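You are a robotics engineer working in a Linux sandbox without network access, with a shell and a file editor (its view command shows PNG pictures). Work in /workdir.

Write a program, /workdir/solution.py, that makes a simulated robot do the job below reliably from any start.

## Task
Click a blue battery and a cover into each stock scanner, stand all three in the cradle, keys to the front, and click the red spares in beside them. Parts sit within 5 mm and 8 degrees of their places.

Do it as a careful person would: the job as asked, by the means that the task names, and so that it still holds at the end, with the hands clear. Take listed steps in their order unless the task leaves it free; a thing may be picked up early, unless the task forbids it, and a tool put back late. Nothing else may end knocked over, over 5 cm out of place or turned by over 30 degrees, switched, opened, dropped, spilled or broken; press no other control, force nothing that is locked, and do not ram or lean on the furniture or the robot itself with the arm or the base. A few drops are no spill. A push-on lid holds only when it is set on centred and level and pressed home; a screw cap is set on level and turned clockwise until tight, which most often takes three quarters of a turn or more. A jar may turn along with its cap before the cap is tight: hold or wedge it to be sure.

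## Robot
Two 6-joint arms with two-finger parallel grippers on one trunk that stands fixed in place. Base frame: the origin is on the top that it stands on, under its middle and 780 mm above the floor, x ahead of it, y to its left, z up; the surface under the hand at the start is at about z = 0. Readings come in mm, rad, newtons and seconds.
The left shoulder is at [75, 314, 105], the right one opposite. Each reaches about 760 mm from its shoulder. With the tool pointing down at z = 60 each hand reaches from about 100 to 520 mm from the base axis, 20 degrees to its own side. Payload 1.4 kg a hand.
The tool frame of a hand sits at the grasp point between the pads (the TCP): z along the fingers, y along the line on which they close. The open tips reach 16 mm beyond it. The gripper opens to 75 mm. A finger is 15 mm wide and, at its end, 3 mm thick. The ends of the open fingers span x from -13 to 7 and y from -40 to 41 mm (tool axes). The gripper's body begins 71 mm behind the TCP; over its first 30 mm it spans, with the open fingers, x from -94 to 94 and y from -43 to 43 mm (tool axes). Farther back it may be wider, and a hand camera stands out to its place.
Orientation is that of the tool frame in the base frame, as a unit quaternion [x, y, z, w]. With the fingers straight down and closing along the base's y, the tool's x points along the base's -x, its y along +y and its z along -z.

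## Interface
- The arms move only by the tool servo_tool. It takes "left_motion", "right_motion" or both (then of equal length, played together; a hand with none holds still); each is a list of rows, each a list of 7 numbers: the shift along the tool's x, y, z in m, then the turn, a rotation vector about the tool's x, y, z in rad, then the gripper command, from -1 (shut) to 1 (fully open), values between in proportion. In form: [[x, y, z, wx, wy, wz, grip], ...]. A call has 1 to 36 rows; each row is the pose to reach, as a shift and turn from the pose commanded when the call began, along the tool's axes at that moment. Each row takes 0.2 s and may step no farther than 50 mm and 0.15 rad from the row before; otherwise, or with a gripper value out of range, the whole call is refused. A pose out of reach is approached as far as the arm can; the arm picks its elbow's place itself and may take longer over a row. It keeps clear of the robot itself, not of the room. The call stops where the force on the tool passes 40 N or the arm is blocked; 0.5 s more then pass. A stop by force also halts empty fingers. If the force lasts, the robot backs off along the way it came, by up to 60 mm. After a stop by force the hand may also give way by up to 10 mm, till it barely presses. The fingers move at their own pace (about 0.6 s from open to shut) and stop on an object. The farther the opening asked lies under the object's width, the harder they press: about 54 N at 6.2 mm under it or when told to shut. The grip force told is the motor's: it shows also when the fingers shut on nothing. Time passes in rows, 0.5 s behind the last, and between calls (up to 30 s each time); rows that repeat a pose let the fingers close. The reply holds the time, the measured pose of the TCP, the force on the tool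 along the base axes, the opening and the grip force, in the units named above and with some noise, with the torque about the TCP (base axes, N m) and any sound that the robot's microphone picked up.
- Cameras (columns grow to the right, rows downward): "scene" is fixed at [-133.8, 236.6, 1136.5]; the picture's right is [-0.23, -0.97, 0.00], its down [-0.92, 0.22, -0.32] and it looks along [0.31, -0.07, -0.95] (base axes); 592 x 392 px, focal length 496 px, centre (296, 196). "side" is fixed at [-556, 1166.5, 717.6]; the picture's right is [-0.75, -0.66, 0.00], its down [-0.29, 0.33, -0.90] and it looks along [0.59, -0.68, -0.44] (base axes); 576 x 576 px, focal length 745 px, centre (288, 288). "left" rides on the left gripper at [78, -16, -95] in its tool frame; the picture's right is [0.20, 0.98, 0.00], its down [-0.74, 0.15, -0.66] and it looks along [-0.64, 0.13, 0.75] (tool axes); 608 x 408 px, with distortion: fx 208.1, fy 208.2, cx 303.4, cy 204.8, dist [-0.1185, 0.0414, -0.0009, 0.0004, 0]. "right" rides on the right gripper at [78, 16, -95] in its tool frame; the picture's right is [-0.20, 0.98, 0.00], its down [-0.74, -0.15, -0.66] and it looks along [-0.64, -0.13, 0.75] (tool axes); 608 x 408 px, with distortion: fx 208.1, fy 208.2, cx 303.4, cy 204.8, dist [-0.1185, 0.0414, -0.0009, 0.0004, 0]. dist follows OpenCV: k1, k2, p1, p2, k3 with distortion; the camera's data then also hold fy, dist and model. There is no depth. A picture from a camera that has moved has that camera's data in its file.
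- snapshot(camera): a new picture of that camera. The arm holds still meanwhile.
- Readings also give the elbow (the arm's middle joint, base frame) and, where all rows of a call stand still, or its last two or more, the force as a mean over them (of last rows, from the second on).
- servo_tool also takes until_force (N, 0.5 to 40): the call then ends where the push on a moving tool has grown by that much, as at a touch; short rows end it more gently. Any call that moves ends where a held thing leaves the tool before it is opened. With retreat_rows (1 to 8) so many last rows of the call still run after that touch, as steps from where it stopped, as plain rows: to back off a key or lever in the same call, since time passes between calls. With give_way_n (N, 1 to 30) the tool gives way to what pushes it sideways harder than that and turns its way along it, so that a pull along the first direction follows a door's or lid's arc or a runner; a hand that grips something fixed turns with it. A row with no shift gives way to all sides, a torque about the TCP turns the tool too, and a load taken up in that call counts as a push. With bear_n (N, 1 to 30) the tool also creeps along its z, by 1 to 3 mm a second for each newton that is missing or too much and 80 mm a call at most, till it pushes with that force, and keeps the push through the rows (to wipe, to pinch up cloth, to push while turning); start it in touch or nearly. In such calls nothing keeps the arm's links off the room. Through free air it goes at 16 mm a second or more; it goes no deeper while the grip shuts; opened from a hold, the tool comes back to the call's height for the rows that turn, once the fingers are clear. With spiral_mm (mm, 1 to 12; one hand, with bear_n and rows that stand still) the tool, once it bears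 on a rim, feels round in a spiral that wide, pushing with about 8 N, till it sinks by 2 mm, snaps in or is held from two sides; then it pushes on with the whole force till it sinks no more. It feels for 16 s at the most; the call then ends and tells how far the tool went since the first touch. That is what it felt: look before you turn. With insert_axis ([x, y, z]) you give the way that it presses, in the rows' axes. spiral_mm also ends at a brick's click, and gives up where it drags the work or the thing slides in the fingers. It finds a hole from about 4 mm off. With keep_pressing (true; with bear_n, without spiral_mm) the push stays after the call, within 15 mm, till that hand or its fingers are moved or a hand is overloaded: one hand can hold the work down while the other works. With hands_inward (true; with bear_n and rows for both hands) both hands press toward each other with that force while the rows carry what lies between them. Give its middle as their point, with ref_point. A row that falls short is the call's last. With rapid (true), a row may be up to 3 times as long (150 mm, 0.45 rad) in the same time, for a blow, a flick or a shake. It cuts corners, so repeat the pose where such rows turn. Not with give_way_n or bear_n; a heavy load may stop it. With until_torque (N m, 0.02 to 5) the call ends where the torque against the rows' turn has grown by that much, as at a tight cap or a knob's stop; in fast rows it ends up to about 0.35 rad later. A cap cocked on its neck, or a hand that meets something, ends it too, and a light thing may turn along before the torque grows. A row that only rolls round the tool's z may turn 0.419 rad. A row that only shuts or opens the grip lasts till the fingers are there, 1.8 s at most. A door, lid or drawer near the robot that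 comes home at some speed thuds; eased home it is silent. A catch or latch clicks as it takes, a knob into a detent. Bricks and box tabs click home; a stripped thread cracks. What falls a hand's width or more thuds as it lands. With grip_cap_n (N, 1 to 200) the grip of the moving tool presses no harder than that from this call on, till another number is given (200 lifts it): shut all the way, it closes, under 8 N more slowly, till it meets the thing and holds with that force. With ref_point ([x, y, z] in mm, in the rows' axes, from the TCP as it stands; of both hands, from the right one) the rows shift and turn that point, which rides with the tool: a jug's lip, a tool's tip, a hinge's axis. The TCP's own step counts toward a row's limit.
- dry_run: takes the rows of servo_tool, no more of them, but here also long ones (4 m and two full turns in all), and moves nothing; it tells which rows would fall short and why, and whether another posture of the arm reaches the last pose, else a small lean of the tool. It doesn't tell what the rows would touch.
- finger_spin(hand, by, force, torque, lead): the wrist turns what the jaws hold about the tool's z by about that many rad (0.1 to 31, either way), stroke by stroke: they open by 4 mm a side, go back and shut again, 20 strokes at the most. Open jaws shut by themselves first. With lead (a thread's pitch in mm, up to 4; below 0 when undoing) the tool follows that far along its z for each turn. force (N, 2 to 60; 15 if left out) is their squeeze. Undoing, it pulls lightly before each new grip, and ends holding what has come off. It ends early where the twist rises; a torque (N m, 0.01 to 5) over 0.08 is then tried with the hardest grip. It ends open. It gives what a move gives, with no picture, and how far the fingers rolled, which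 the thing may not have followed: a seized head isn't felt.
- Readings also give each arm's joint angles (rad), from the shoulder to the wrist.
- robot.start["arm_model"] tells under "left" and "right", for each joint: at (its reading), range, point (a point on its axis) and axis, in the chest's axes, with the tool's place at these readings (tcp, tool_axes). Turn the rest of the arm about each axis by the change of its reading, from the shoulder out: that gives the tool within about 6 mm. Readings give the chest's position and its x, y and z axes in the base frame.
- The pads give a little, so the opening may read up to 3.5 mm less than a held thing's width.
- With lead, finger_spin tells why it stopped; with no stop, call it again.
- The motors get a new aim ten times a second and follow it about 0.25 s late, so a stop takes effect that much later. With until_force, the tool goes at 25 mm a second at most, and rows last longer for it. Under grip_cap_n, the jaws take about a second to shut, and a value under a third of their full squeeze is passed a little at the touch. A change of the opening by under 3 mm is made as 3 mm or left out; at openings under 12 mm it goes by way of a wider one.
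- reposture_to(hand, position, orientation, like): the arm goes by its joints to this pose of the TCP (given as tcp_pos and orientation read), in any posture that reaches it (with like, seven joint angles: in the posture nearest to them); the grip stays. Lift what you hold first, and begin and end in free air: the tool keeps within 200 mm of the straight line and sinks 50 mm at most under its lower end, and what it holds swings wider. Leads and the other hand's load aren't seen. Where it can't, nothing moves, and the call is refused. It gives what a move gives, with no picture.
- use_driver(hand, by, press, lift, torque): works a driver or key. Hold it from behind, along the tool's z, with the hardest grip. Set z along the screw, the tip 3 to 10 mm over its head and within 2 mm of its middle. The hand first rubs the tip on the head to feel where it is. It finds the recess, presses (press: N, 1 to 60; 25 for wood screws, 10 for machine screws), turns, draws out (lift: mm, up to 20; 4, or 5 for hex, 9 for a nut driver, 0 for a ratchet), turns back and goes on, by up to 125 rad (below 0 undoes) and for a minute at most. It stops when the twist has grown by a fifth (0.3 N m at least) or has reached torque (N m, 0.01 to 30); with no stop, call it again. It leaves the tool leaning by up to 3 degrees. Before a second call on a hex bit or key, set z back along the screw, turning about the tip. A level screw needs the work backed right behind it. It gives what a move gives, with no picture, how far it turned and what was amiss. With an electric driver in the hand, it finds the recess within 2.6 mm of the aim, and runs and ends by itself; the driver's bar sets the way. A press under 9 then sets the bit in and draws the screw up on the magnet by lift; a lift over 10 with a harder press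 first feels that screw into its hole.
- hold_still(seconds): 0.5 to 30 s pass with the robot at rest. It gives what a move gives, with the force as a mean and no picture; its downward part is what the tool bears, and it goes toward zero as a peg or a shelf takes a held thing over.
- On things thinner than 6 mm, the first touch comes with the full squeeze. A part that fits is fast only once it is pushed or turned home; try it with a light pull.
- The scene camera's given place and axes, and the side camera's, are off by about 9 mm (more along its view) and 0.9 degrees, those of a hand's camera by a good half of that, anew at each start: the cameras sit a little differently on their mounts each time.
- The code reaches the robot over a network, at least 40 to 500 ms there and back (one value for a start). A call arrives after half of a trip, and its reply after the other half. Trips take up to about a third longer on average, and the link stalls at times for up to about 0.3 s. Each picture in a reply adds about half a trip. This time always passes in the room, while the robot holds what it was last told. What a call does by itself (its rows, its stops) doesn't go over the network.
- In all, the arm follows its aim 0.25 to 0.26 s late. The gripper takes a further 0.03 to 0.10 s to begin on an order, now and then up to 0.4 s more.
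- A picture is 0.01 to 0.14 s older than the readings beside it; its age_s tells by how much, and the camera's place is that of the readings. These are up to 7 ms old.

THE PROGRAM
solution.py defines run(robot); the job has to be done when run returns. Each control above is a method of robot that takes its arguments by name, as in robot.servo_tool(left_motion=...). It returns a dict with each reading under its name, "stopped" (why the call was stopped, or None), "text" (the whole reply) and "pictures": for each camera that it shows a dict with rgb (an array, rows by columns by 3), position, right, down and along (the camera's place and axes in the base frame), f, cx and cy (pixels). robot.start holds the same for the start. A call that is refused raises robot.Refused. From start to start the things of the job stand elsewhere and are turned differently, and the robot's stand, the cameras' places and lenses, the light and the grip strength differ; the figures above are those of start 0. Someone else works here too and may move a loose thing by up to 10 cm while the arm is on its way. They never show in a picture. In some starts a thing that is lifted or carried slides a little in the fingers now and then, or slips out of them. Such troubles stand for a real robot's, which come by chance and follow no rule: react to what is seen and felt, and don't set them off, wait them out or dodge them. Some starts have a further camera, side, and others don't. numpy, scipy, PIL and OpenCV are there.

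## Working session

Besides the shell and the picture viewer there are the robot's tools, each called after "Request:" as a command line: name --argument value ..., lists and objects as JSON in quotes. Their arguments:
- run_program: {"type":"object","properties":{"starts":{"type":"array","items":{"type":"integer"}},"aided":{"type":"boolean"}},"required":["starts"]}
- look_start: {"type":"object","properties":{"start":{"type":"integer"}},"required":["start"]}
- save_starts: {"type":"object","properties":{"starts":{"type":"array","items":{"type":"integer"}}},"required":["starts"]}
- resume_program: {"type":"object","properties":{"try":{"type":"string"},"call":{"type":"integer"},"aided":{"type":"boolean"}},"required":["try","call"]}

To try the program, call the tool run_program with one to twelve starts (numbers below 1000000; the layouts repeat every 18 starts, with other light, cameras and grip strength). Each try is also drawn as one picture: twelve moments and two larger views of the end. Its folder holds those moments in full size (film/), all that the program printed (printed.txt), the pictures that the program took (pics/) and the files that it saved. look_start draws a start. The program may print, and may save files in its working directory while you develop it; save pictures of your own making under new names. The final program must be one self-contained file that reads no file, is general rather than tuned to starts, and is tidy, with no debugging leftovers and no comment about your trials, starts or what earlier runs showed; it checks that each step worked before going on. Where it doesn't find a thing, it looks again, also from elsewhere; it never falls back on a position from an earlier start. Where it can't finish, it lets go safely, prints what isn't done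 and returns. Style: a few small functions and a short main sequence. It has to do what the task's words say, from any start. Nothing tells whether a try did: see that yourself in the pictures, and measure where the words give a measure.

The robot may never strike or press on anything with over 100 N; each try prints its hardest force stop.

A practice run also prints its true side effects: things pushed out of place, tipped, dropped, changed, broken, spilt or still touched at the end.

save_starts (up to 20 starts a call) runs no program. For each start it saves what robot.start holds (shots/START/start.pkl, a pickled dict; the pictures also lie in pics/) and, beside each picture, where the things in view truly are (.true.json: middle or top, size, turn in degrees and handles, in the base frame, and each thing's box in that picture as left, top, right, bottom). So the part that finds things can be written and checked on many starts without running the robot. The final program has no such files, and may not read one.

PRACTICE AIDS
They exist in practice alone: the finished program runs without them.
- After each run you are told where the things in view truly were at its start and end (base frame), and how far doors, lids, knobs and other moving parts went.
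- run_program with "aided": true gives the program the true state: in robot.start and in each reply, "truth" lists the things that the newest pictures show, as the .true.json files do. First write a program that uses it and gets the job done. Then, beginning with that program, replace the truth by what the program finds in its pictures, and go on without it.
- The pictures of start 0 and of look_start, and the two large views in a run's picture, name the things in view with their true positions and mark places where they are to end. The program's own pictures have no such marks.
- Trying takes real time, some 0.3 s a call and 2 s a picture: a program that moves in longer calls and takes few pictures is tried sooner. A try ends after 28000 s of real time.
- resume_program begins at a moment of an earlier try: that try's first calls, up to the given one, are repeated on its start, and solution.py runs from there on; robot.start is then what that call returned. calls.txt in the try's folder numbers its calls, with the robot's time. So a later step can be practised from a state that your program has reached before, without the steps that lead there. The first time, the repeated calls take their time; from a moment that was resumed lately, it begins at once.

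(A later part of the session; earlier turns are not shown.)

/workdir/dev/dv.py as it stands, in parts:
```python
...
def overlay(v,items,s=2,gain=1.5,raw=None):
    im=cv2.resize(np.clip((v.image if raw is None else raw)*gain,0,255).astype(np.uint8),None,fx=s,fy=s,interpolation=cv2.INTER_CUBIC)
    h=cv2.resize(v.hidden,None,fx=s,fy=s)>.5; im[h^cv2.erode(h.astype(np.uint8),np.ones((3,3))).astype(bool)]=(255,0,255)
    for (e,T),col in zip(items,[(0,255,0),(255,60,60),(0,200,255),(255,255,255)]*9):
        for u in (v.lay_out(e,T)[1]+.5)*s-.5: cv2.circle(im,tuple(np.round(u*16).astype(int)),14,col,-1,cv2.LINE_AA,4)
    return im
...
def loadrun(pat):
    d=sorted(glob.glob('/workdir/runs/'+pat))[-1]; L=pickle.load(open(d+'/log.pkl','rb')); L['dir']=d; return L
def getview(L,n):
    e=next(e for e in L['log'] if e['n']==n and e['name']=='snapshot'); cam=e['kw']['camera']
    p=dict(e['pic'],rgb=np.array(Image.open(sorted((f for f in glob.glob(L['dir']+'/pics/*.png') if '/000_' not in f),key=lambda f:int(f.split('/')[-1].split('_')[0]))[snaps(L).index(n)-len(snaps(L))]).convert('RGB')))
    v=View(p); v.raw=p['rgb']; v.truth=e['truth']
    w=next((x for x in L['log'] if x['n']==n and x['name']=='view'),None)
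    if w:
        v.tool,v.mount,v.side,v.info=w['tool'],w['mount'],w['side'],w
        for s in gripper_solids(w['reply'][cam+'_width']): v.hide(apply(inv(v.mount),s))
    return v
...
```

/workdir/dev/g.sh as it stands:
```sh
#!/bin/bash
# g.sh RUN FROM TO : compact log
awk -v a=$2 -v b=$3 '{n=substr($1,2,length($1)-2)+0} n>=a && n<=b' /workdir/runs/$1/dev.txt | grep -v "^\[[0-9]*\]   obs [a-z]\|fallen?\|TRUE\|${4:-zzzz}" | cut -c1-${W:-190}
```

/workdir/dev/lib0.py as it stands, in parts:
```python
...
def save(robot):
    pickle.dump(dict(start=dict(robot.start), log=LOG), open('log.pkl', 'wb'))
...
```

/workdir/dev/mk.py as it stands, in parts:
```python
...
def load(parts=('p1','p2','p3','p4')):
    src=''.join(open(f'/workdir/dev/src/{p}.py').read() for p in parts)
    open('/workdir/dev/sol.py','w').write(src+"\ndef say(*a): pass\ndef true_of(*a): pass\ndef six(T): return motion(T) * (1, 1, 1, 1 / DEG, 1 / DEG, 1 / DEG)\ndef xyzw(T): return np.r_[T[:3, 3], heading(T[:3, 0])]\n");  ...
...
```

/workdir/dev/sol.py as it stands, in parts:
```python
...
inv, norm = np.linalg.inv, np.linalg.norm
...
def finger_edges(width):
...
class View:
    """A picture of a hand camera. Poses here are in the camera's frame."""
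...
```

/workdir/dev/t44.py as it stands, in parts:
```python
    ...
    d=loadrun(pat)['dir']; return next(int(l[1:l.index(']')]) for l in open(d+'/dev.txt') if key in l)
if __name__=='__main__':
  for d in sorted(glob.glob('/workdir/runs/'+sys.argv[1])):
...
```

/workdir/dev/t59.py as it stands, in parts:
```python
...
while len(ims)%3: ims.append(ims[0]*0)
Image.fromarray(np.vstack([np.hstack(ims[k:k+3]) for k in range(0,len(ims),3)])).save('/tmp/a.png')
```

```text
truly, at the end (base frame, mm): stock scanner middle [253.0, 361.0, 95.0], turned -87.0 degrees; stock scanner middle [261.0, 287.0, 95.0], turned -87.0 degrees; stock scanner middle [250.0, 436.0, 95.0], turned -87.0 degrees; scanner battery middle [267.0, 362.0, 107.0], turned 93.0 degrees; scanner battery middle [276.0, 288.0, 106.0], turned 93.0 degrees; scanner battery middle [265.0, 437.0, 107.0], turned 93.0 degrees; spare battery middle [236.0, 204.0, 49.0], turned 92.0 degrees; spare battery middle [257.0, 213.0, 30.0], turned -87.0 degrees; battery cover middle [269.0, 362.0, 107.0], turned 93.0 degrees; battery cover middle [278.0, 288.0, 106.0], turned 93.0 degrees; battery cover middle [267.0, 437.0, 107.0], turned 93.0 degrees; rubber stamp middle [250.0, -320.0, 39.0], turned -90.0 degrees; block of goods-in forms middle [265.0, -460.0, 5.0], turned -90.0 degrees; scanner cradle middle [253.0, 301.0, 30.0], turned -87.0 degrees; price checker middle [612.0, -345.0, 104.0], turned -90.0 degrees; lab beaker middle [395.0, 725.0, 48.0], turned -180.0 degrees
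truly, parts that move: ticket printer switch slides from 0 (shut) to 14 (open) mm: 0 at the start, 0 to 0 on the way, 0 at the end; price checker switch slides from 0 (shut) to 14 (open) mm: 0 at the start, 0 to 0 on the way, 0 at the end; flip lid turns from 0 (shut) to 165 (open) degrees: -0 at the start, -0 to -0 on the way, 0 at the end; kitchen scale tare button slides from 0 (shut) to 2 (open) mm: -0 at the start, -0 to -0 on the way, -0 at the end; flip lid turns from 0 (shut) to 165 (open) degrees: 0 at the start, 0 to 0 on the way, 0 at the end; flip lid turns from 0 (shut) to 165 (open) degrees: 0 at the start, 0 to 0 on the way, 0 at the end
lay_out: the empty scanner is not in the fingers
lay_out: the empty scanner is not where it was
lay_out: the empty scanner is not where it was
blue battery [ 228. -244.] on 1 True 14
blue battery [ 227. -162.] on 2 True 14
blue battery [ 298. -174.] on 0 True 30
cover [ 387. -247.] on 0 False 30
cover [ 387. -247.] on 2 True 6
fit: the cover is not in the fingers
cover [138.   4.] on 0 True 22
cover [ 474. -165.] on 1 True 6
red spare [ 309. -241.] on 3 True 14
add_spare: the red spare is not in the fingers
add_spare: the red spare is not where it was
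add_spare: the left arm was stopped: stopped in row 8 (left hand): the force on the tool passed its limit at 42 N (the readings are from after the stop); the commanded pose is now the measured one
add_spare: the red spare is not in the fingers
add_spare: the red spare is not in the fingers
red spare [265. 151.] on 3 True 6
All done.

start 37: the program ran to its end; ended at 781 s after 367 calls; force stops 0; side effects: none; picture: runs/027_start37/film.png
truly, at the start (base frame, mm): stock scanner middle [425.0, 485.0, 21.0], turned -88.0 degrees; stock scanner middle [423.0, 585.0, 21.0], turned -93.0 degrees; stock scanner middle [207.0, 516.0, 21.0], turned 53.0 degrees; scanner battery middle [217.0, -210.0, 15.0], turned -87.0 degrees; scanner battery middle [219.0, -290.0, 15.0], turned -94.0 degrees; scanner battery middle [281.0, -229.0, 15.0], turned 8.0 degrees; spare battery middle [301.0, -290.0, 18.0], turned -92.0 degrees; spare battery middle [381.0, -210.0, 18.0], turned -85.0 degrees; battery cover middle [381.0, -295.0, 17.0], turned -90.0 degrees; battery cover middle [467.0, -212.0, 17.0], turned -90.0 degrees; battery cover middle [469.0, -295.0, 17.0], turned -90.0 degrees; scanner cradle middle [243.0, 220.0, 30.0], turned -90.0 degrees; leaflet middle [430.0, 224.0, 133.0], turned -89.0 degrees; kit board middle [345.0, 150.0, 4.0], turned -90.0 degrees; rubber stamp middle [250.0, -370.0, 39.0], turned -90.0 degrees; price checker middle [612.0, -395.0, 104.0], turned -90.0 degrees
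truly, at the end (base frame, mm): stock scanner middle [283.0, -58.0, 21.0], turned 180.0 degrees; stock scanner middle [131.0, -57.0, 13.0], turned 180.0 degrees; stock scanner middle [208.0, -58.0, 21.0], turned 179.0 degrees; scanner battery middle [217.0, -210.0, 15.0], turned -87.0 degrees; scanner battery middle [219.0, -290.0, 15.0], turned -94.0 degrees; scanner battery middle [281.0, -229.0, 15.0], turned 8.0 degrees; spare battery middle [301.0, -290.0, 18.0], turned -92.0 degrees; spare battery middle [381.0, -210.0, 18.0], turned -85.0 degrees; battery cover middle [381.0, -295.0, 17.0], turned -90.0 degrees; battery cover middle [467.0, -212.0, 17.0], turned -90.0 degrees; battery cover middle [469.0, -295.0, 17.0], turned -90.0 degrees; rubber stamp middle [250.0, -370.0, 39.0], turned -90.0 degrees; block of goods-in forms middle [265.0, -510.0, 5.0], turned -90.0 degrees; lab beaker middle [395.0, 675.0, 48.0], turned -180.0 degrees; scanner cradle middle [243.0, 220.0, 30.0], turned -90.0 degrees; price checker switch middle [610.0, -388.0, 210.0], slid to 0.0 (shut 0.0, open 14.0)
truly, parts that move: price checker switch slides from 0 (shut) to 14 (open) mm: 0 at the start, 0 to 0 on the way, 0 at the end; flip lid turns from 0 (shut) to 165 (open) degrees: -0 at the start, -0 to -0 on the way, -0 at the end; flip lid turns from 0 (shut) to 165 (open) degrees: -0 at the start, -0 to -0 on the way, -0 at the end; kitchen scale tare button slides from 0 (shut) to 2 (open) mm: -0 at the start, -0 to -0 on the way, -0 at the end; flip lid turns from 0 (shut) to 165 (open) degrees: 0 at the start, 0 to 0 on the way, 0 at the end
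lay_out: the empty scanner is not in the fingers
fit: the blue battery is not in the fingers
fit: the blue battery is not in the fingers
fit: the blue battery is not in the fingers
fit: the blue battery is not in the fingers
fit: the blue battery is not in the fingers
fit: the blue battery is not in the fingers
fit: the blue battery is not in the fingers
fit: the blue battery is not in the fingers
fit: the blue battery is not in the fingers
fit: the blue battery is not in the fingers
fit: the blue battery is not in the fingers
fit: the blue battery is not in the fingers
Not done: fit, fit, fit, fit, fit, fit, stand, stand, stand, add_spare, add_spare

start 38: the program ran to its end; ended at 2297 s after 1175 calls; force stops 4, the hardest at 50 N; side effects: none; picture: runs/027_start38/film.png
truly, at the start (base frame, mm): stock scanner middle [425.0, 535.0, 21.0], turned -88.0 degrees; stock scanner middle [400.0, 636.0, 21.0], turned -89.0 degrees; stock scanner middle [252.0, 602.0, 21.0], turned -4.0 degrees; scanner battery middle [229.0, -144.0, 15.0], turned 19.0 degrees; scanner battery middle [219.0, -240.0, 15.0], turned -94.0 degrees; scanner battery middle [299.0, -160.0, 15.0], turned -88.0 degrees; spare battery middle [301.0, -240.0, 18.0], turned -92.0 degrees; spare battery middle [381.0, -160.0, 18.0], turned -85.0 degrees; battery cover middle [381.0, -245.0, 17.0], turned -90.0 degrees; battery cover middle [486.0, -162.0, 17.0], turned 119.0 degrees; battery cover middle [469.0, -245.0, 17.0], turned -90.0 degrees; rubber stamp middle [250.0, -320.0, 39.0], turned -90.0 degrees; price checker middle [612.0, -345.0, 104.0], turned -90.0 degrees; block of goods-in forms middle [265.0, -460.0, 5.0], turned -90.0 degrees; scanner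 cradle middle [243.0, 270.0, 30.0], turned -90.0 degrees; ticket printer switch middle [525.0, -524.0, 103.0], slid to 0.0 (shut 0.0, open 14.0)
truly, at the end (base frame, mm): stock scanner middle [248.0, 256.0, 95.0], turned -90.0 degrees; stock scanner middle [246.0, 406.0, 95.0], turned -90.0 degrees; stock scanner middle [250.0, 330.0, 95.0], turned -90.0 degrees; scanner battery middle [265.0, 330.0, 106.0], turned 90.0 degrees; scanner battery middle [263.0, 256.0, 107.0], turned 90.0 degrees; scanner battery middle [260.0, 406.0, 107.0], turned 90.0 degrees; spare battery middle [243.0, 120.0, 30.0], turned 90.0 degrees; spare battery middle [243.0, 182.0, 30.0], turned -90.0 degrees; battery cover middle [265.0, 256.0, 107.0], turned -90.0 degrees; battery cover middle [262.0, 406.0, 107.0], turned -90.0 degrees; battery cover middle [267.0, 330.0, 106.0], turned 90.0 degrees; rubber stamp middle [250.0, -320.0, 39.0], turned -90.0 degrees; block of goods-in forms middle [265.0, -460.0, 5.0], turned -90.0 degrees; scanner cradle middle [243.0, 270.0, 30.0], turned -90.0 degrees; price checker switch middle [610.0, -338.0, 210.0], slid to 0.0 (shut 0.0, open 14.0); price checker middle [612.0, -345.0, 104.0], turned -90.0 degrees
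truly, parts that move: ticket printer switch slides from 0 (shut) to 14 (open) mm: 0 at the start, 0 to 0 on the way, 0 at the end; price checker switch slides from 0 (shut) to 14 (open) mm: 0 at the start, 0 to 0 on the way, 0 at the end; flip lid turns from 0 (shut) to 165 (open) degrees: -0 at the start, -0 to -0 on the way, 0 at the end; flip lid turns from 0 (shut) to 165 (open) degrees: -0 at the start, -0 to -0 on the way, -0 at the end; flip lid turns from 0 (shut) to 165 (open) degrees: -0 at the start, -0 to -0 on the way, -0 at the end; kitchen scale tare button slides from 0 (shut) to 2 (open) mm: -0 at the start, -0 to -0 on the way, -0 at the end; flip lid turns from 0 (shut) to 165 (open) degrees: 0 at the start, 0 to 0 on the way, 0 at the end; flip lid turns from 0 (shut) to 165 (open) degrees: 0 at the start, 0 to 0 on the way, 0 at the end
blue battery [ 218. -242.] on 2 True 14
blue battery [ 226. -143.] on 0 True 14
blue battery [ 296. -162.] on 1 True 6
cover [ 377. -247.] on 0 False 30
cover [ 377. -247.] on 1 False 30
fit: the cover is not in the fingers
cover [381. -12.] on 1 False 30
cover [381. -12.] on 0 False 30
fit: the cover is not in the fingers
cover [266. -35.] on 0 False 30
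cover [266. -35.] on 2 False 30
cover [267. -35.] on 1 False 30
fit: the cover does not click
cover [ 274. -157.] on 2 True 14
fit: the cover is not in the fingers
fit: the cover is not in the fingers
fit: the cover is not in the fingers
fit: the cover is not in the fingers
cover [201.  -9.] on 0 True 6
fit: the scanner with battery is not where it was
fit: the cover is not where it was
fit: the cover is not where it was
fit: the cover cannot be picked up
cover [116.  -4.] on 1 False 30
fit: the cover does not click
cover [116.  -4.] on 1 True 22
red spare [ 299. -241.] on 3 True 6
red spare [ 378. -159.] on 3 True 6
All done.

start 39: the program ran to its end; ended at 1273 s after 739 calls; force stops 0; side effects: none; picture: runs/027_start39/film.png
truly, at the start (base frame, mm): stock scanner middle [425.0, 535.0, 21.0], turned -88.0 degrees; stock scanner middle [423.0, 635.0, 21.0], turned -93.0 degrees; stock scanner middle [263.0, 585.0, 21.0], turned -89.0 degrees; scanner battery middle [217.0, -160.0, 15.0], turned -87.0 degrees; scanner battery middle [219.0, -240.0, 15.0], turned -94.0 degrees; scanner battery middle [299.0, -160.0, 15.0], turned -88.0 degrees; spare battery middle [301.0, -240.0, 18.0], turned -92.0 degrees; spare battery middle [381.0, -160.0, 18.0], turned -85.0 degrees; battery cover middle [381.0, -245.0, 17.0], turned -90.0 degrees; battery cover middle [467.0, -162.0, 17.0], turned -90.0 degrees; battery cover middle [469.0, -245.0, 17.0], turned -90.0 degrees; rubber stamp middle [250.0, -320.0, 39.0], turned -90.0 degrees; price checker middle [612.0, -345.0, 104.0], turned -90.0 degrees; price checker switch middle [610.0, -338.0, 210.0], slid to 0.0 (shut 0.0, open 14.0); scanner cradle middle [243.0, 270.0, 30.0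], turned -90.0 degrees; block of goods-in forms middle [265.0, -460.0, 5.0], turned -90.0 degrees
truly, at the end (base frame, mm): stock scanner middle [250.0, 329.0, 95.0], turned -90.0 degrees; stock scanner middle [250.0, 256.0, 95.0], turned -90.0 degrees; stock scanner middle [250.0, 405.0, 95.0], turned -90.0 degrees; scanner battery middle [266.0, 329.0, 106.0], turned 90.0 degrees; scanner battery middle [266.0, 405.0, 106.0], turned 90.0 degrees; scanner battery middle [266.0, 256.0, 106.0], turned 90.0 degrees; spare battery middle [243.0, 120.0, 30.0], turned 90.0 degrees; spare battery middle [243.0, 182.0, 30.0], turned -90.0 degrees; battery cover middle [268.0, 329.0, 106.0], turned 90.0 degrees; battery cover middle [268.0, 256.0, 106.0], turned 90.0 degrees; battery cover middle [268.0, 405.0, 106.0], turned 90.0 degrees; rubber stamp middle [250.0, -320.0, 39.0], turned -90.0 degrees; block of goods-in forms middle [265.0, -460.0, 5.0], turned -90.0 degrees; scanner cradle middle [243.0, 270.0, 30.0], turned -90.0 degrees; price checker switch middle [610.0, -338.0, 210.0], slid to 0.0 (shut 0.0, open 14.0); price checker middle [612.0, -345.0, 104.0], turned -90.0 degrees
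truly, parts that move: price checker switch slides from 0 (shut) to 14 (open) mm: 0 at the start, 0 to 0 on the way, 0 at the end; flip lid turns from 0 (shut) to 165 (open) degrees: -0 at the start, -0 to -0 on the way, 0 at the end; kitchen scale tare button slides from 0 (shut) to 2 (open) mm: -0 at the start, -0 to -0 on the way, -0 at the end; top drawer unit drawer slides from 0 (shut) to 455 (open) mm: 0 at the start, 0 to 0 on the way, 0 at the end
blue battery [ 216. -243.] on 0 True 14
blue battery [ 215. -163.] on 1 True 6
fit: the blue battery is not in the fingers
blue battery [209. -57.] on 2 True 22
cover [ 379. -246.] on 2 False 30
cover [ 379. -246.] on 0 False 30
cover [ 379. -246.] on 1 True 14
cover [ 467. -244.] on 0 True 14
cover [ 463. -161.] on 2 True 14
add_spare: the red spare is not in the fingers
add_spare: the red spare is not in the fingers
red spare [238. 120.] on 3 True 22
add_spare: the red spare is not in the fingers
red spare [237. 185.] on 3 True 6
All done.

start 40: the program ran to its end; ended at 1860 s after 1040 calls; force stops 0; side effects: none; picture: runs/027_start40/film.png
truly, at the start (base frame, mm): stock scanner middle [425.0, 535.0, 21.0], turned -88.0 degrees; stock scanner middle [423.0, 635.0, 21.0], turned -93.0 degrees; stock scanner middle [208.0, 576.0, 21.0], turned -149.0 degrees; scanner battery middle [228.0, -149.0, 15.0], turned 92.0 degrees; scanner battery middle [206.0, -241.0, 15.0], turned -31.0 degrees; scanner battery middle [299.0, -160.0, 15.0], turned -88.0 degrees; spare battery middle [301.0, -240.0, 18.0], turned -92.0 degrees; spare battery middle [381.0, -160.0, 18.0], turned -85.0 degrees; battery cover middle [389.0, -243.0, 17.0], turned 11.0 degrees; battery cover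 middle [482.0, -151.0, 17.0], turned 27.0 degrees; battery cover middle [469.0, -245.0, 17.0], turned -90.0 degrees; rubber stamp middle [250.0, -320.0, 39.0], turned -90.0 degrees; price checker middle [612.0, -345.0, 104.0], turned -90.0 degrees; scanner cradle middle [243.0, 270.0, 30.0], turned -90.0 degrees; block of goods-in forms middle [265.0, -460.0, 5.0], turned -90.0 degrees; ticket printer switch middle [525.0, -524.0, 103.0], slid to 0.0 (shut 0.0, open 14.0)
truly, at the end (base frame, mm): stock scanner middle [246.0, 331.0, 95.0], turned -90.0 degrees; stock scanner middle [246.0, 256.0, 95.0], turned -90.0 degrees; stock scanner middle [246.0, 405.0, 95.0], turned -90.0 degrees; scanner battery middle [261.0, 256.0, 107.0], turned 90.0 degrees; scanner battery middle [261.0, 405.0, 107.0], turned 90.0 degrees; spare battery middle [243.0, 120.0, 30.0], turned 90.0 degrees; spare battery middle [243.0, 182.0, 30.0], turned -90.0 degrees; battery cover middle [263.0, 330.0, 107.0], turned -90.0 degrees; battery cover middle [263.0, 256.0, 107.0], turned 90.0 degrees; battery cover middle [263.0, 405.0, 107.0], turned 90.0 degrees; rubber stamp middle [250.0, -320.0, 39.0], turned -90.0 degrees; block of goods-in forms middle [265.0, -460.0, 5.0], turned -90.0 degrees; scanner cradle middle [243.0, 270.0, 30.0], turned -90.0 degrees; lab beaker middle [395.0, 725.0, 48.0], turned -180.0 degrees; price checker switch middle [610.0, -338.0, 210.0], slid to 0.0 (shut 0.0, open 14.0); price checker middle [612.0, -345.0, 104.0], turned -90.0 degrees
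truly, parts that move: ticket printer switch slides from 0 (shut) to 14 (open) mm: 0 at the start, 0 to 0 on the way, 0 at the end; price checker switch slides from 0 (shut) to 14 (open) mm: 0 at the start, 0 to 0 on the way, 0 at the end; flip lid turns from 0 (shut) to 165 (open) degrees: -0 at the start, -0 to -0 on the way, 0 at the end; kitchen scale tare button slides from 0 (shut) to 2 (open) mm: -0 at the start, -0 to -0 on the way, -0 at the end; flip lid turns from 0 (shut) to 165 (open) degrees: 0 at the start, 0 to 0 on the way, 0 at the end; flip lid turns from 0 (shut) to 165 (open) degrees: 0 at the start, 0 to 0 on the way, 0 at the end; top drawer unit drawer slides from 0 (shut) to 455 (open) mm: 0 at the start, 0 to 0 on the way, 0 at the end
lay_out: the empty scanner is not in the fingers
fit: the blue battery is not in the fingers
blue battery [139.   5.] on 1 True 14
blue battery [ 234. -149.] on 2 True 6
fit: the blue battery is not in the fingers
fit: the blue battery is not where it was
blue battery [271. -60.] on 0 False 30
fit: the blue battery does not click
blue battery [381.  -7.] on 0 False 30
fit: the blue battery does not click
blue battery [380.  -7.] on 0 False 30
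fit: the blue battery does not click
blue battery [380.  -7.] on 0 False 30
fit: the blue battery does not click
fit: the blue battery is not in the fingers
fit: the blue battery is not in the fingers
blue battery [ 286. -142.] on 0 True 14
fit: the cover is not in the fingers
fit: the cover is not in the fingers
fit: the cover is not in the fingers
cover [232.  38.] on 0 False 30
cover [231.  38.] on 1 False 30
cover [231.  38.] on 2 True 22
fit: the cover is not in the fingers
cover [388. -97.] on 0 True 22
cover [ 483. -141.] on 1 True 22
red spare [ 307. -237.] on 3 True 14
red spare [ 384. -152.] on 3 True 22
All done.

start 41: the program ran to its end; ended at 1532 s after 817 calls; force stops 0; side effects: none; picture: runs/027_start41/film.png
truly, at the start (base frame, mm): stock scanner middle [425.0, 535.0, 21.0], turned -88.0 degrees; stock scanner middle [423.0, 635.0, 21.0], turned -93.0 degrees; stock scanner middle [203.0, 600.0, 21.0], turned -48.0 degrees; scanner battery middle [217.0, -160.0, 15.0], turned -87.0 degrees; scanner battery middle [229.0, -236.0, 15.0], turned -150.0 degrees; scanner battery middle [303.0, -170.0, 15.0], turned 87.0 degrees; spare battery middle [301.0, -240.0, 18.0], turned -92.0 degrees; spare battery middle [381.0, -160.0, 18.0], turned -85.0 degrees; battery cover middle [381.0, -245.0, 17.0], turned -90.0 degrees; battery cover middle [467.0, -162.0, 17.0], turned -90.0 degrees; battery cover middle [469.0, -245.0, 17.0], turned -90.0 degrees; rubber stamp middle [250.0, -320.0, 39.0], turned -90.0 degrees; price checker middle [612.0, -345.0, 104.0], turned -90.0 degrees; block of goods-in forms middle [265.0, -460.0, 5.0], turned -90.0 degrees; scanner cradle middle [243.0, 270.0, 30.0], turned -90.0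 degrees; ticket printer switch middle [525.0, -524.0, 103.0], slid to 0.0 (shut 0.0, open 14.0)
truly, at the end (base frame, mm): stock scanner middle [249.0, 331.0, 95.0], turned -90.0 degrees; stock scanner middle [250.0, 256.0, 95.0], turned -90.0 degrees; stock scanner middle [246.0, 406.0, 95.0], turned -90.0 degrees; scanner battery middle [265.0, 256.0, 106.0], turned -90.0 degrees; scanner battery middle [261.0, 406.0, 107.0], turned -90.0 degrees; spare battery middle [243.0, 120.0, 30.0], turned 90.0 degrees; spare battery middle [243.0, 182.0, 30.0], turned -90.0 degrees; battery cover middle [266.0, 331.0, 106.0], turned 90.0 degrees; battery cover middle [267.0, 257.0, 105.0], turned 90.0 degrees; battery cover middle [263.0, 406.0, 107.0], turned 90.0 degrees; rubber stamp middle [250.0, -320.0, 39.0], turned -90.0 degrees; block of goods-in forms middle [265.0, -460.0, 5.0], turned -90.0 degrees; scanner cradle middle [243.0, 270.0, 30.0], turned -90.0 degrees; price checker switch middle [610.0, -338.0, 210.0], slid to 0.0 (shut 0.0, open 14.0); price checker middle [612.0, -345.0, 104.0], turned -90.0 degrees; lab beaker middle [395.0, 725.0, 48.0], turned -180.0 degrees
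truly, parts that move: ticket printer switch slides from 0 (shut) to 14 (open) mm: 0 at the start, 0 to 0 on the way, 0 at the end; price checker switch slides from 0 (shut) to 14 (open) mm: 0 at the start, 0 to 0 on the way, 0 at the end; flip lid turns from 0 (shut) to 165 (open) degrees: -0 at the start, -0 to -0 on the way, 0 at the end; flip lid turns from 0 (shut) to 165 (open) degrees: -0 at the start, -0 to -0 on the way, -0 at the end; flip lid turns from 0 (shut) to 165 (open) degrees: -0 at the start, -0 to -0 on the way, -0 at the end; kitchen scale tare button slides from 0 (shut) to 2 (open) mm: -0 at the start, -0 to -0 on the way, -0 at the end; flip lid turns from 0 (shut) to 165 (open) degrees: 0 at the start, 0 to 0 on the way, 0 at the end; flip lid turns from 0 (shut) to 165 (open) degrees: 0 at the start, 0 to 0 on the way, 0 at the end
blue battery [ 234. -236.] on 1 True 6
blue battery [ 225. -163.] on 3 True 30
fit: the blue battery is not in the fingers
fit: the blue battery is not where it was
fit: the blue battery is not in the fingers
blue battery [211.   6.] on 0 True 6
cover [ 385. -249.] on 3 True 14
fit: the cover is not in the fingers
fit: the cover is not in the fingers
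cover [209.   2.] on 1 False 30
cover [209.   2.] on 0 True 22
cover [ 467. -168.] on 1 True 22
add_spare: the red spare is not in the fingers
red spare [254. 115.] on 2 True 22
red spare [ 384. -166.] on 2 True 30
All done.
```

```bash
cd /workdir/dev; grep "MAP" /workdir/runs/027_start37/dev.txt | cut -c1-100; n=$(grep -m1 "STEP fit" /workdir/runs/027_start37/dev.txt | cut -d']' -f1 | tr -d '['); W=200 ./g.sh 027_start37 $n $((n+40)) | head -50
```

```text
[17] MAP empty scanner [207.7 520.1   8.9 142.6] 0.98
[17] MAP empty scanner [426.  489.5   5.5   1.9] 1.00
[17] MAP empty scanner [424.1 589.8   5.4  -3.5] 0.78
[17] MAP cradle [243.7 220.5   8.   -0.3] 0.90
[17] MAP blue battery [ 281.9 -229.6    6.5  -82.2] 1.00
[17] MAP red spare [ 381.6 -211.7    6.9    4. ] 1.00
[17] MAP red spare [ 302.  -291.2    5.3  177.2] 1.00
[17] MAP cover [ 469.7 -298.4    5.7   -0.3] 1.00
[17] MAP cover [ 380.9 -297.     6.7  179.6] 0.98
[17] MAP cover [ 468.2 -215.3    6.2   -0.7] 0.91
[17] MAP blue battery [ 220.2 -290.8    3.9  175.5] 1.00
[17] MAP blue battery [ 218.5 -209.7    5.     2.4] 1.00
[146] locate empty scanner 1.00 176
[146] STEP fit
[146] take right blue battery [  0.    0.   25.  127.3 127.3  -0. ] 67.0
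[151] locate blue battery 0.94 78
[151]   obs REJECTED blue battery [ 221.5 -290.5    2.8  175.3] miss [11.4  8.5 14.2  1.1  0.  -0.4] chi 32
[151]   obs REJECTED blue battery [ 221.5 -290.5    2.8  175.3] miss [11.4  8.5 14.2  1.1  0.  -0.4] chi 32
[151] take right blue battery [   0.     0.    25.  -127.3  127.3    0. ] 67.0
[155] locate blue battery 1.00 84
[157] track blue battery 1.00
[159]     right t=356 {'until_force': 12} p [225.0, -287.6, 45.2] F [0.3, -0.1, -0.4] w 67.0 | 
[160] grasp blue battery [ 0.1  0.6  0.4  0.  -0.2  0. ]
[161] TROUBLE the blue battery is not in the fingers
[161] DROP right blue battery [ 219.5 -291.2   23.1]
[163] STEP fit
[166] search blue battery 0 right [ 219.5 -291.2   13. ]
[166]   best 1.00 84 [ 209.3 -207.2   21.1] [  2.6  -1.6 100. ]
[168] search blue battery 1 right [ 209.3 -207.2   21.1]
[168]   best 1.00 84 [ 213.1 -204.1   21.4] [ -0.6   2.5 100. ]
[168] FOUND blue battery [ 210.2 -205.5   21.1] [  1.    0.1 100. ] {'name': 'scanner battery', 'centre': [217.0, -210.0, 15.0], 'size': [34.0, 56.0, 14.0], 'yaw': -87.0, 'tilt': 0, 'foot_top_z': [8.0
[168] take right blue battery [   0.    0.   25. -180.    0.    0.] 45.00000000000001
[171] locate blue battery 1.00 84
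[173] track blue battery 1.00
[175]     right t=383 {'until_force': 12} p [212.0, -203.0, 45.7] F [-0.3, 0.6, 0.3] w 44.6 | 
[177] grasp blue battery [-0.2  0.6  0.1 -0.1  0.2 -0.2]
[178] TROUBLE the blue battery is not in the fingers
[178] DROP right blue battery [ 212.2 -206.    23.6]
[180] STEP fit
[183] search blue battery 0 right [ 212.2 -206.    13. ]
[183]   best 1.00 84 [ 209.1 -287.7   27. ] [ 2.9 -4.2 99.9]
[185] search blue battery 1 right [ 209.1 -287.7   27. ]
[185]   best 1.00 84 [ 213.3 -289.8   20.6] [ 1.6  8.4 99.6]
[185] FOUND blue battery [ 209.2 -288.9   23.1] [ 1.1 -6.7 99.8] {'name': 'scanner battery', 'centre': [219.0, -290.0, 15.0], 'size': [34.0, 56.0, 14.0], 'yaw': -94.0, 'tilt': 0, 'foot_top_z': [8.0, 2
[185] take right blue battery [  0.    0.   25.5 122.  122.  -10.7] 67.00000000000003
```

```bash
cd /workdir/dev; grep "MAP" /workdir/runs/027_start32/dev.txt | cut -c1-100; W=200 ./g.sh 027_start32 395 420 | head -20; grep -c . /workdir/runs/027_start32/dev.txt; grep " note " /workdir/runs/027_start32/dev.txt | cut -c1-100 | tail -22
```

```text
[13] MAP empty scanner [275.6 587.    8.7  -0. ] 0.78
[13] MAP empty scanner [437.9 636.2   5.5  -4.1] 0.81
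[13] MAP empty scanner [436.6 527.7   4.3   1.3] 0.76
[13] MAP cradle [257.  270.6   8.5  -0.6] 0.93
[13] MAP blue battery [ 230.5 -162.2    6.7    2.5] 1.00
[13] MAP blue battery [ 306.9 -176.9    5.4   75.6] 1.00
[13] MAP blue battery [ 239.1 -231.2    6.5  113.1] 1.00
[13] MAP red spare [ 392.7 -163.7    8.3 -176. ] 1.00
[13] MAP red spare [ 314.3 -242.7    6.   177.4] 0.98
[13] MAP cover [ 479.7 -166.8    4.9   -1.6] 0.93
[13] MAP cover [ 480.7 -250.3    4.5  179.1] 0.88
[13] MAP cover [ 616.3 -271.5    8.3   -0.8] 0.70
[396] inhand cover 0.48 11 [ 0.1  0.1 -2.6  0.7  0.4  0.6] 0.71 68 [ 1.1 -0.1 -5.8  0.2 -6.7 -0.1]
[396] track scanner with battery 1.00
[399] inhand cover 0.58 22 [-0.6 -0.5 -2.5  0.5 -0.3 -0.2] 0.71 74 [-0.5 -0.1 -4.6  0.5 -5.9  0. ]
[399] track scanner with battery 1.00
[404] over [ 0.2 -0.6  8.5  0.  -0.1 -0.1]
[405]     right t=652 {'until_force': 6} p [128.1, -1.4, 58.0] F [-0.1, -0.9, -0.3] w 46.5 | stopped in row 1 (right hand): TOUCH
[405] touch [ 0.2 -0.1  7.3  0.  -0.1 -0.1]
[406]     right t=670 {'bear_n': 8, 'spiral_mm': 4} p [127.0, -1.8, 51.3] F [1.5, 1.5, 7.7] w 46.5 | the right tool went since the first touch: [0.3, 0.7, 0.1]
[406] spiral [ 0.9  0.7  1.  -1.  -1.9  0.5]
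[407]     right t=673 {'bear_n': 14} p [127.3, -1.5, 49.9] F [1.2, 1.3, 13.3] w 46.5 | heard: snap
[407] pressed [ 1.4  0.6 -0.4 -0.8 -2.1  0.2]
[410] STEP fit
[410] TROUBLE the cover cannot be picked up
[410] STEP fit
[410] TROUBLE the cover cannot be picked up
[410] STEP fit
[410] TROUBLE the cover cannot be picked up
[410] STEP fit
[410] TROUBLE the cover cannot be picked up
[410] STEP fit
398
[2]  note empty scanner 0.78 [274.2 572.9   0.8   0.1]
[4]  note empty scanner 0.81 [434.7 633.8   5.   -4.2]
[4]  note empty scanner 0.77 [272.9 584.9  10.1   0.1]
[4]  note empty scanner 0.76 [440.1 537.3   5.    1.2]
[6]  note cradle 0.93 [248.5 269.7   6.   -0.7]
[9]  note cradle 0.88 [256.5 258.   -2.4  -4.2]
[11]  note blue battery 1.00 [ 226.6 -164.     8.     1.1]
[11]  note blue battery 1.00 [ 304.9 -185.2    6.5   74.5]
[11]  note blue battery 1.00 [ 233.  -237.9    8.6  111.4]
[11]  note red spare 1.00 [ 388.4 -172.5    8.6 -177.6]
[11]  note red spare 0.98 [ 307.9 -247.5    6.7  175.8]
[13]  note red spare 0.77 [ 392.6 -159.6    7.5    3.2]
[13]  note cover 0.93 [ 478.5 -168.6    4.4   -1.9]
[13]  note cover 0.88 [ 480.  -250.4    4.6  179. ]
[13]  note cover 0.70 [ 615.7 -271.8    9.5   -0.9]
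```

```bash
cd /workdir/dev; export PYTHONPATH=.:$PYTHONPATH; cat > t61.py <<'E'
from dv import *
import sys
for d in sorted(glob.glob('/workdir/runs/'+sys.argv[1])):
    L=pickle.load(open(d+'/log.pkl','rb')); out=[]
    for k,side in enumerate(('left','right')):
        g=L['states'][1]['hands'][k]['given_mount']
        vs=[e for e in L['log'] if e['name']=='view' and e['side']==side]
        if not vs: continue
        fits=[e for e in L['log'] if e['name']=='fit' and e['kind'] is None and e['edges'] is not None and len(e['edges'])==64 and e['pic'][1]==side]
        out.append('%s %s sh %s z %s'%(side[0],(vs[-1]['mount'][:3,3]-g[:3,3]).round(1),' '.join('%.0f'%(100*f['share']) for f in fits),' '.join('%.0f'%norm(inv(f['T'])[:3,3]-vs[-1]['mount'][:3,3]) for f in fits)))
    print(d[-7:],' | '.join(out))
E
timeout 300 python3 t61.py '02[67]*'
```

```text
start18 l [-4.4  6.   0.7] sh 93 97 95 95 97 95 97 98 z 0 0 0 0 0 0 0 0 | r [1.5 2.3 5.5] sh 95 93 50 50 50 95 98 98 z 0 0 0 0 0 0 0 0
start19 l [-8.2  9.3  8.6] sh 97 100 100 100 100 100 100 100 z 0 0 0 0 0 0 0 0 | r [-0.7 -6.7  6.2] sh 50 50 50 75 50 50 50 z 0 0 0 0 0 0 0
start20 l [-6.5  2.2 10.7] sh 92 95 97 97 97 z 0 0 0 0 0 | r [-1.4  2.9 -3.1] sh 50 50 50 93 75 97 97 25 z 1 1 1 1 0 0 0 0
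start21 l [-9.1 -2.3  4. ] sh 87 95 95 z 0 0 0 | r [-2.2 -2.2  3.9] sh 88 92 75 87 93 z 0 0 1 0 0
start22 l [ 3.8  3.9 -4.6] sh 93 97 98 97 97 95 95 95 z 0 0 0 0 0 0 0 0 | r [0.3 5.1 5.5] sh 50 75 82 88 88 z 0 0 0 0 0
start23 l [ 7.2  2.2 -4.1] sh 97 98 98 97 97 98 100 98 z 0 0 0 0 0 0 0 0 | r [-6.4 -0.6  7. ] sh 75 98 50 75 75 100 100 z 0 0 0 0 0 0 0
start24 l [-7.7  0.7 -0.7] sh 93 50 75 95 95 93 93 93 z 0 0 0 0 0 0 0 0 | r [ 4.3 -0.  -1.3] sh 25 90 43 42 45 75 z 0 0 7 5 6 0
start25 l [-4.6  2.6  1.7] sh 95 97 98 98 98 98 98 98 z 0 0 0 0 0 0 0 0 | r [2.3 4.5 7.3] sh 50 50 50 z 0 0 0
start26 l [ 5.3 -0.2 -8.4] sh 90 92 92 92 92 92 92 92 z 0 0 0 0 0 0 0 0 | r [-0.9  0.7  2.6] sh 50 50 50 50 50 98 75 50 z 6 6 0 1 1 6 6 0
start27 l [-2.7 -4.6 -1.4] sh 93 75 75 75 75 75 50 75 z 0 0 0 0 0 0 0 0 | r [ 1.5 -3.3 -3.5] sh 75 50 50 50 50 50 50 50 z 0 5 0 0 0 0 0 0
start28 l [-6.1  8.4 -0.7] sh 97 100 100 100 100 100 100 100 z 0 0 0 0 0 0 0 0 | r [-3.  -7.8  2.9] sh 95 98 25 92 98 98 97 z 0 0 0 0 0 0 0
start29 l [-9.3  1.4  9.5] sh 75 98 75 98 97 97 75 97 z 0 0 0 0 0 0 0 0 | r [-1.2 -0.3  2.5] sh 75 50 50 50 50 50 z 13 13 0 13 13 0
start30 l [ 0.5  3.4 -2.9] sh 93 95 97 97 95 95 95 95 z 0 0 0 0 0 0 0 0 | r [-1.8 -2.5  4.6] sh 92 93 93 97 97 97 97 97 z 0 0 0 0 0 0 0 0
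start31 l [ 0.7 -1.7 -1.5] sh 95 98 98 98 98 98 98 98 z 0 0 0 0 0 0 0 0 | r [ 5.1  1.  -9.8] sh 50 50 50 75 50 50 50 z 1 1 0 0 0 0 0
start32 l [-6.1 -0.7 -0.4] sh 95 97 98 97 z 0 0 0 0 | r [ 4.4 -3.7  1.7] sh 50 50 50 z 0 0 0
start33 l [-0.8  1.6 -0.4] sh 95 50 75 75 75 z 0 0 0 0 0 | r [1.6 2.2 4.3] sh 75 93 93 75 75 75 75 75 z 0 0 0 0 1 0 0 0
start34 l [-7.2  5.8  3.2] sh 93 98 98 98 98 98 98 98 z 0 0 0 0 0 0 0 0 | r [-1.2  1.5  3.9] sh 50 50 50 75 75 90 90 z 0 0 0 0 0 0 0
start35 l [-7.7  2.8  5.6] sh 95 98 98 98 98 98 98 98 z 0 0 0 0 0 0 0 0 | r [ 1.  -1.2 -0.9] sh 87 97 87 85 88 88 75 75 z 0 0 1 1 1 1 0 0
start36 l [-3.6  3.2 12.9] sh 100 100 100 100 97 93 95 97 z 0 0 0 0 0 0 0 0 | r [-3.8  3.7  1.3] sh 93 75 50 75 z 0 0 1 0
start37 l [-4.  -0.6 -1. ] sh 90 95 95 95 z 0 0 0 0 | r [-1.   0.1  0.7] sh 95 98 100 100 50 50 58 50 z 16 16 16 16 16 0 0 0
start38 l [-3.4 -2.4 -4.5] sh 90 95 95 95 95 95 95 95 z 0 0 0 0 0 0 0 0 | r [-5.  3.  3.] sh 50 50 50 50 50 50 93 95 z 11 11 0 0 0 0 0 0
start39 l [-0.5  0.4 -2. ] sh 93 98 98 98 97 97 97 97 z 0 0 0 0 0 0 0 0 | r [-5.3  3.1 -3.2] sh 50 50 50 75 75 97 75 z 1 0 0 0 0 0 0
start40 l [-6.1 -1.1  0.3] sh 97 97 97 97 97 97 97 97 z 0 0 0 0 0 0 0 0 | r [ 2.8  3.3 -3.4] sh 50 50 87 82 75 50 57 50 z 0 0 1 1 0 8 8 0
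start41 l [-0.6  0.7 -1.4] sh 97 75 98 98 100 100 97 95 z 0 0 0 0 0 0 0 0 | r [-12.   -2.   12.7] sh 50 50 50 50 75 97 98 100 z 0 0 20 20 0 0 0 0
```

```bash
cd /workdir/dev; export PYTHONPATH=.:$PYTHONPATH; cat > t62.py <<'E'
from dv import *
import sys
def finger_pics(L,side):
    ns=[e['n'] for e in L['log'] if e['name']=='view' and e['side']==side and e['reply'][side+'_width']>74.5]
    return ns
if __name__=='__main__':
  ims=[]
  for a in sys.argv[1:]:
    pat,k=a.split(':'); k=int(k); L=loadrun(pat); side='right'; ns=finger_pics(L,side)[:k]
    vs=[getview(L,n) for n in ns]; e=next(e for e in L['log'] if e['n']==ns[-1] and e['name']=='snapshot')
    f=next(x for x in L['log'] if x['name']=='fit' and x['n']==ns[-1] and x['kind'] is None)
    v=View(dict(e['pic'],rgb=np.mean([x.raw for x in vs],0)))
    im=overlay(v,[(finger_edges(75),f['T'])],s=3,gain=1.8)[400:1000,500:1400]; im=np.ascontiguousarray(im); cv2.putText(im,a+' %.2f'%f['share'],(5,25),0,.8,(255,255,255),2); ims.append(im)
  while len(ims)%2: ims.append(ims[0]*0)
  Image.fromarray(np.vstack([np.hstack(ims[k:k+2]) for k in range(0,len(ims),2)])).save('/tmp/a.png')
E
rm -f /tmp/a.png; timeout 300 python3 t62.py 027_start37:4 027_start37:8 026_start29:5 026_start29:6
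```

```text
(no output)
```

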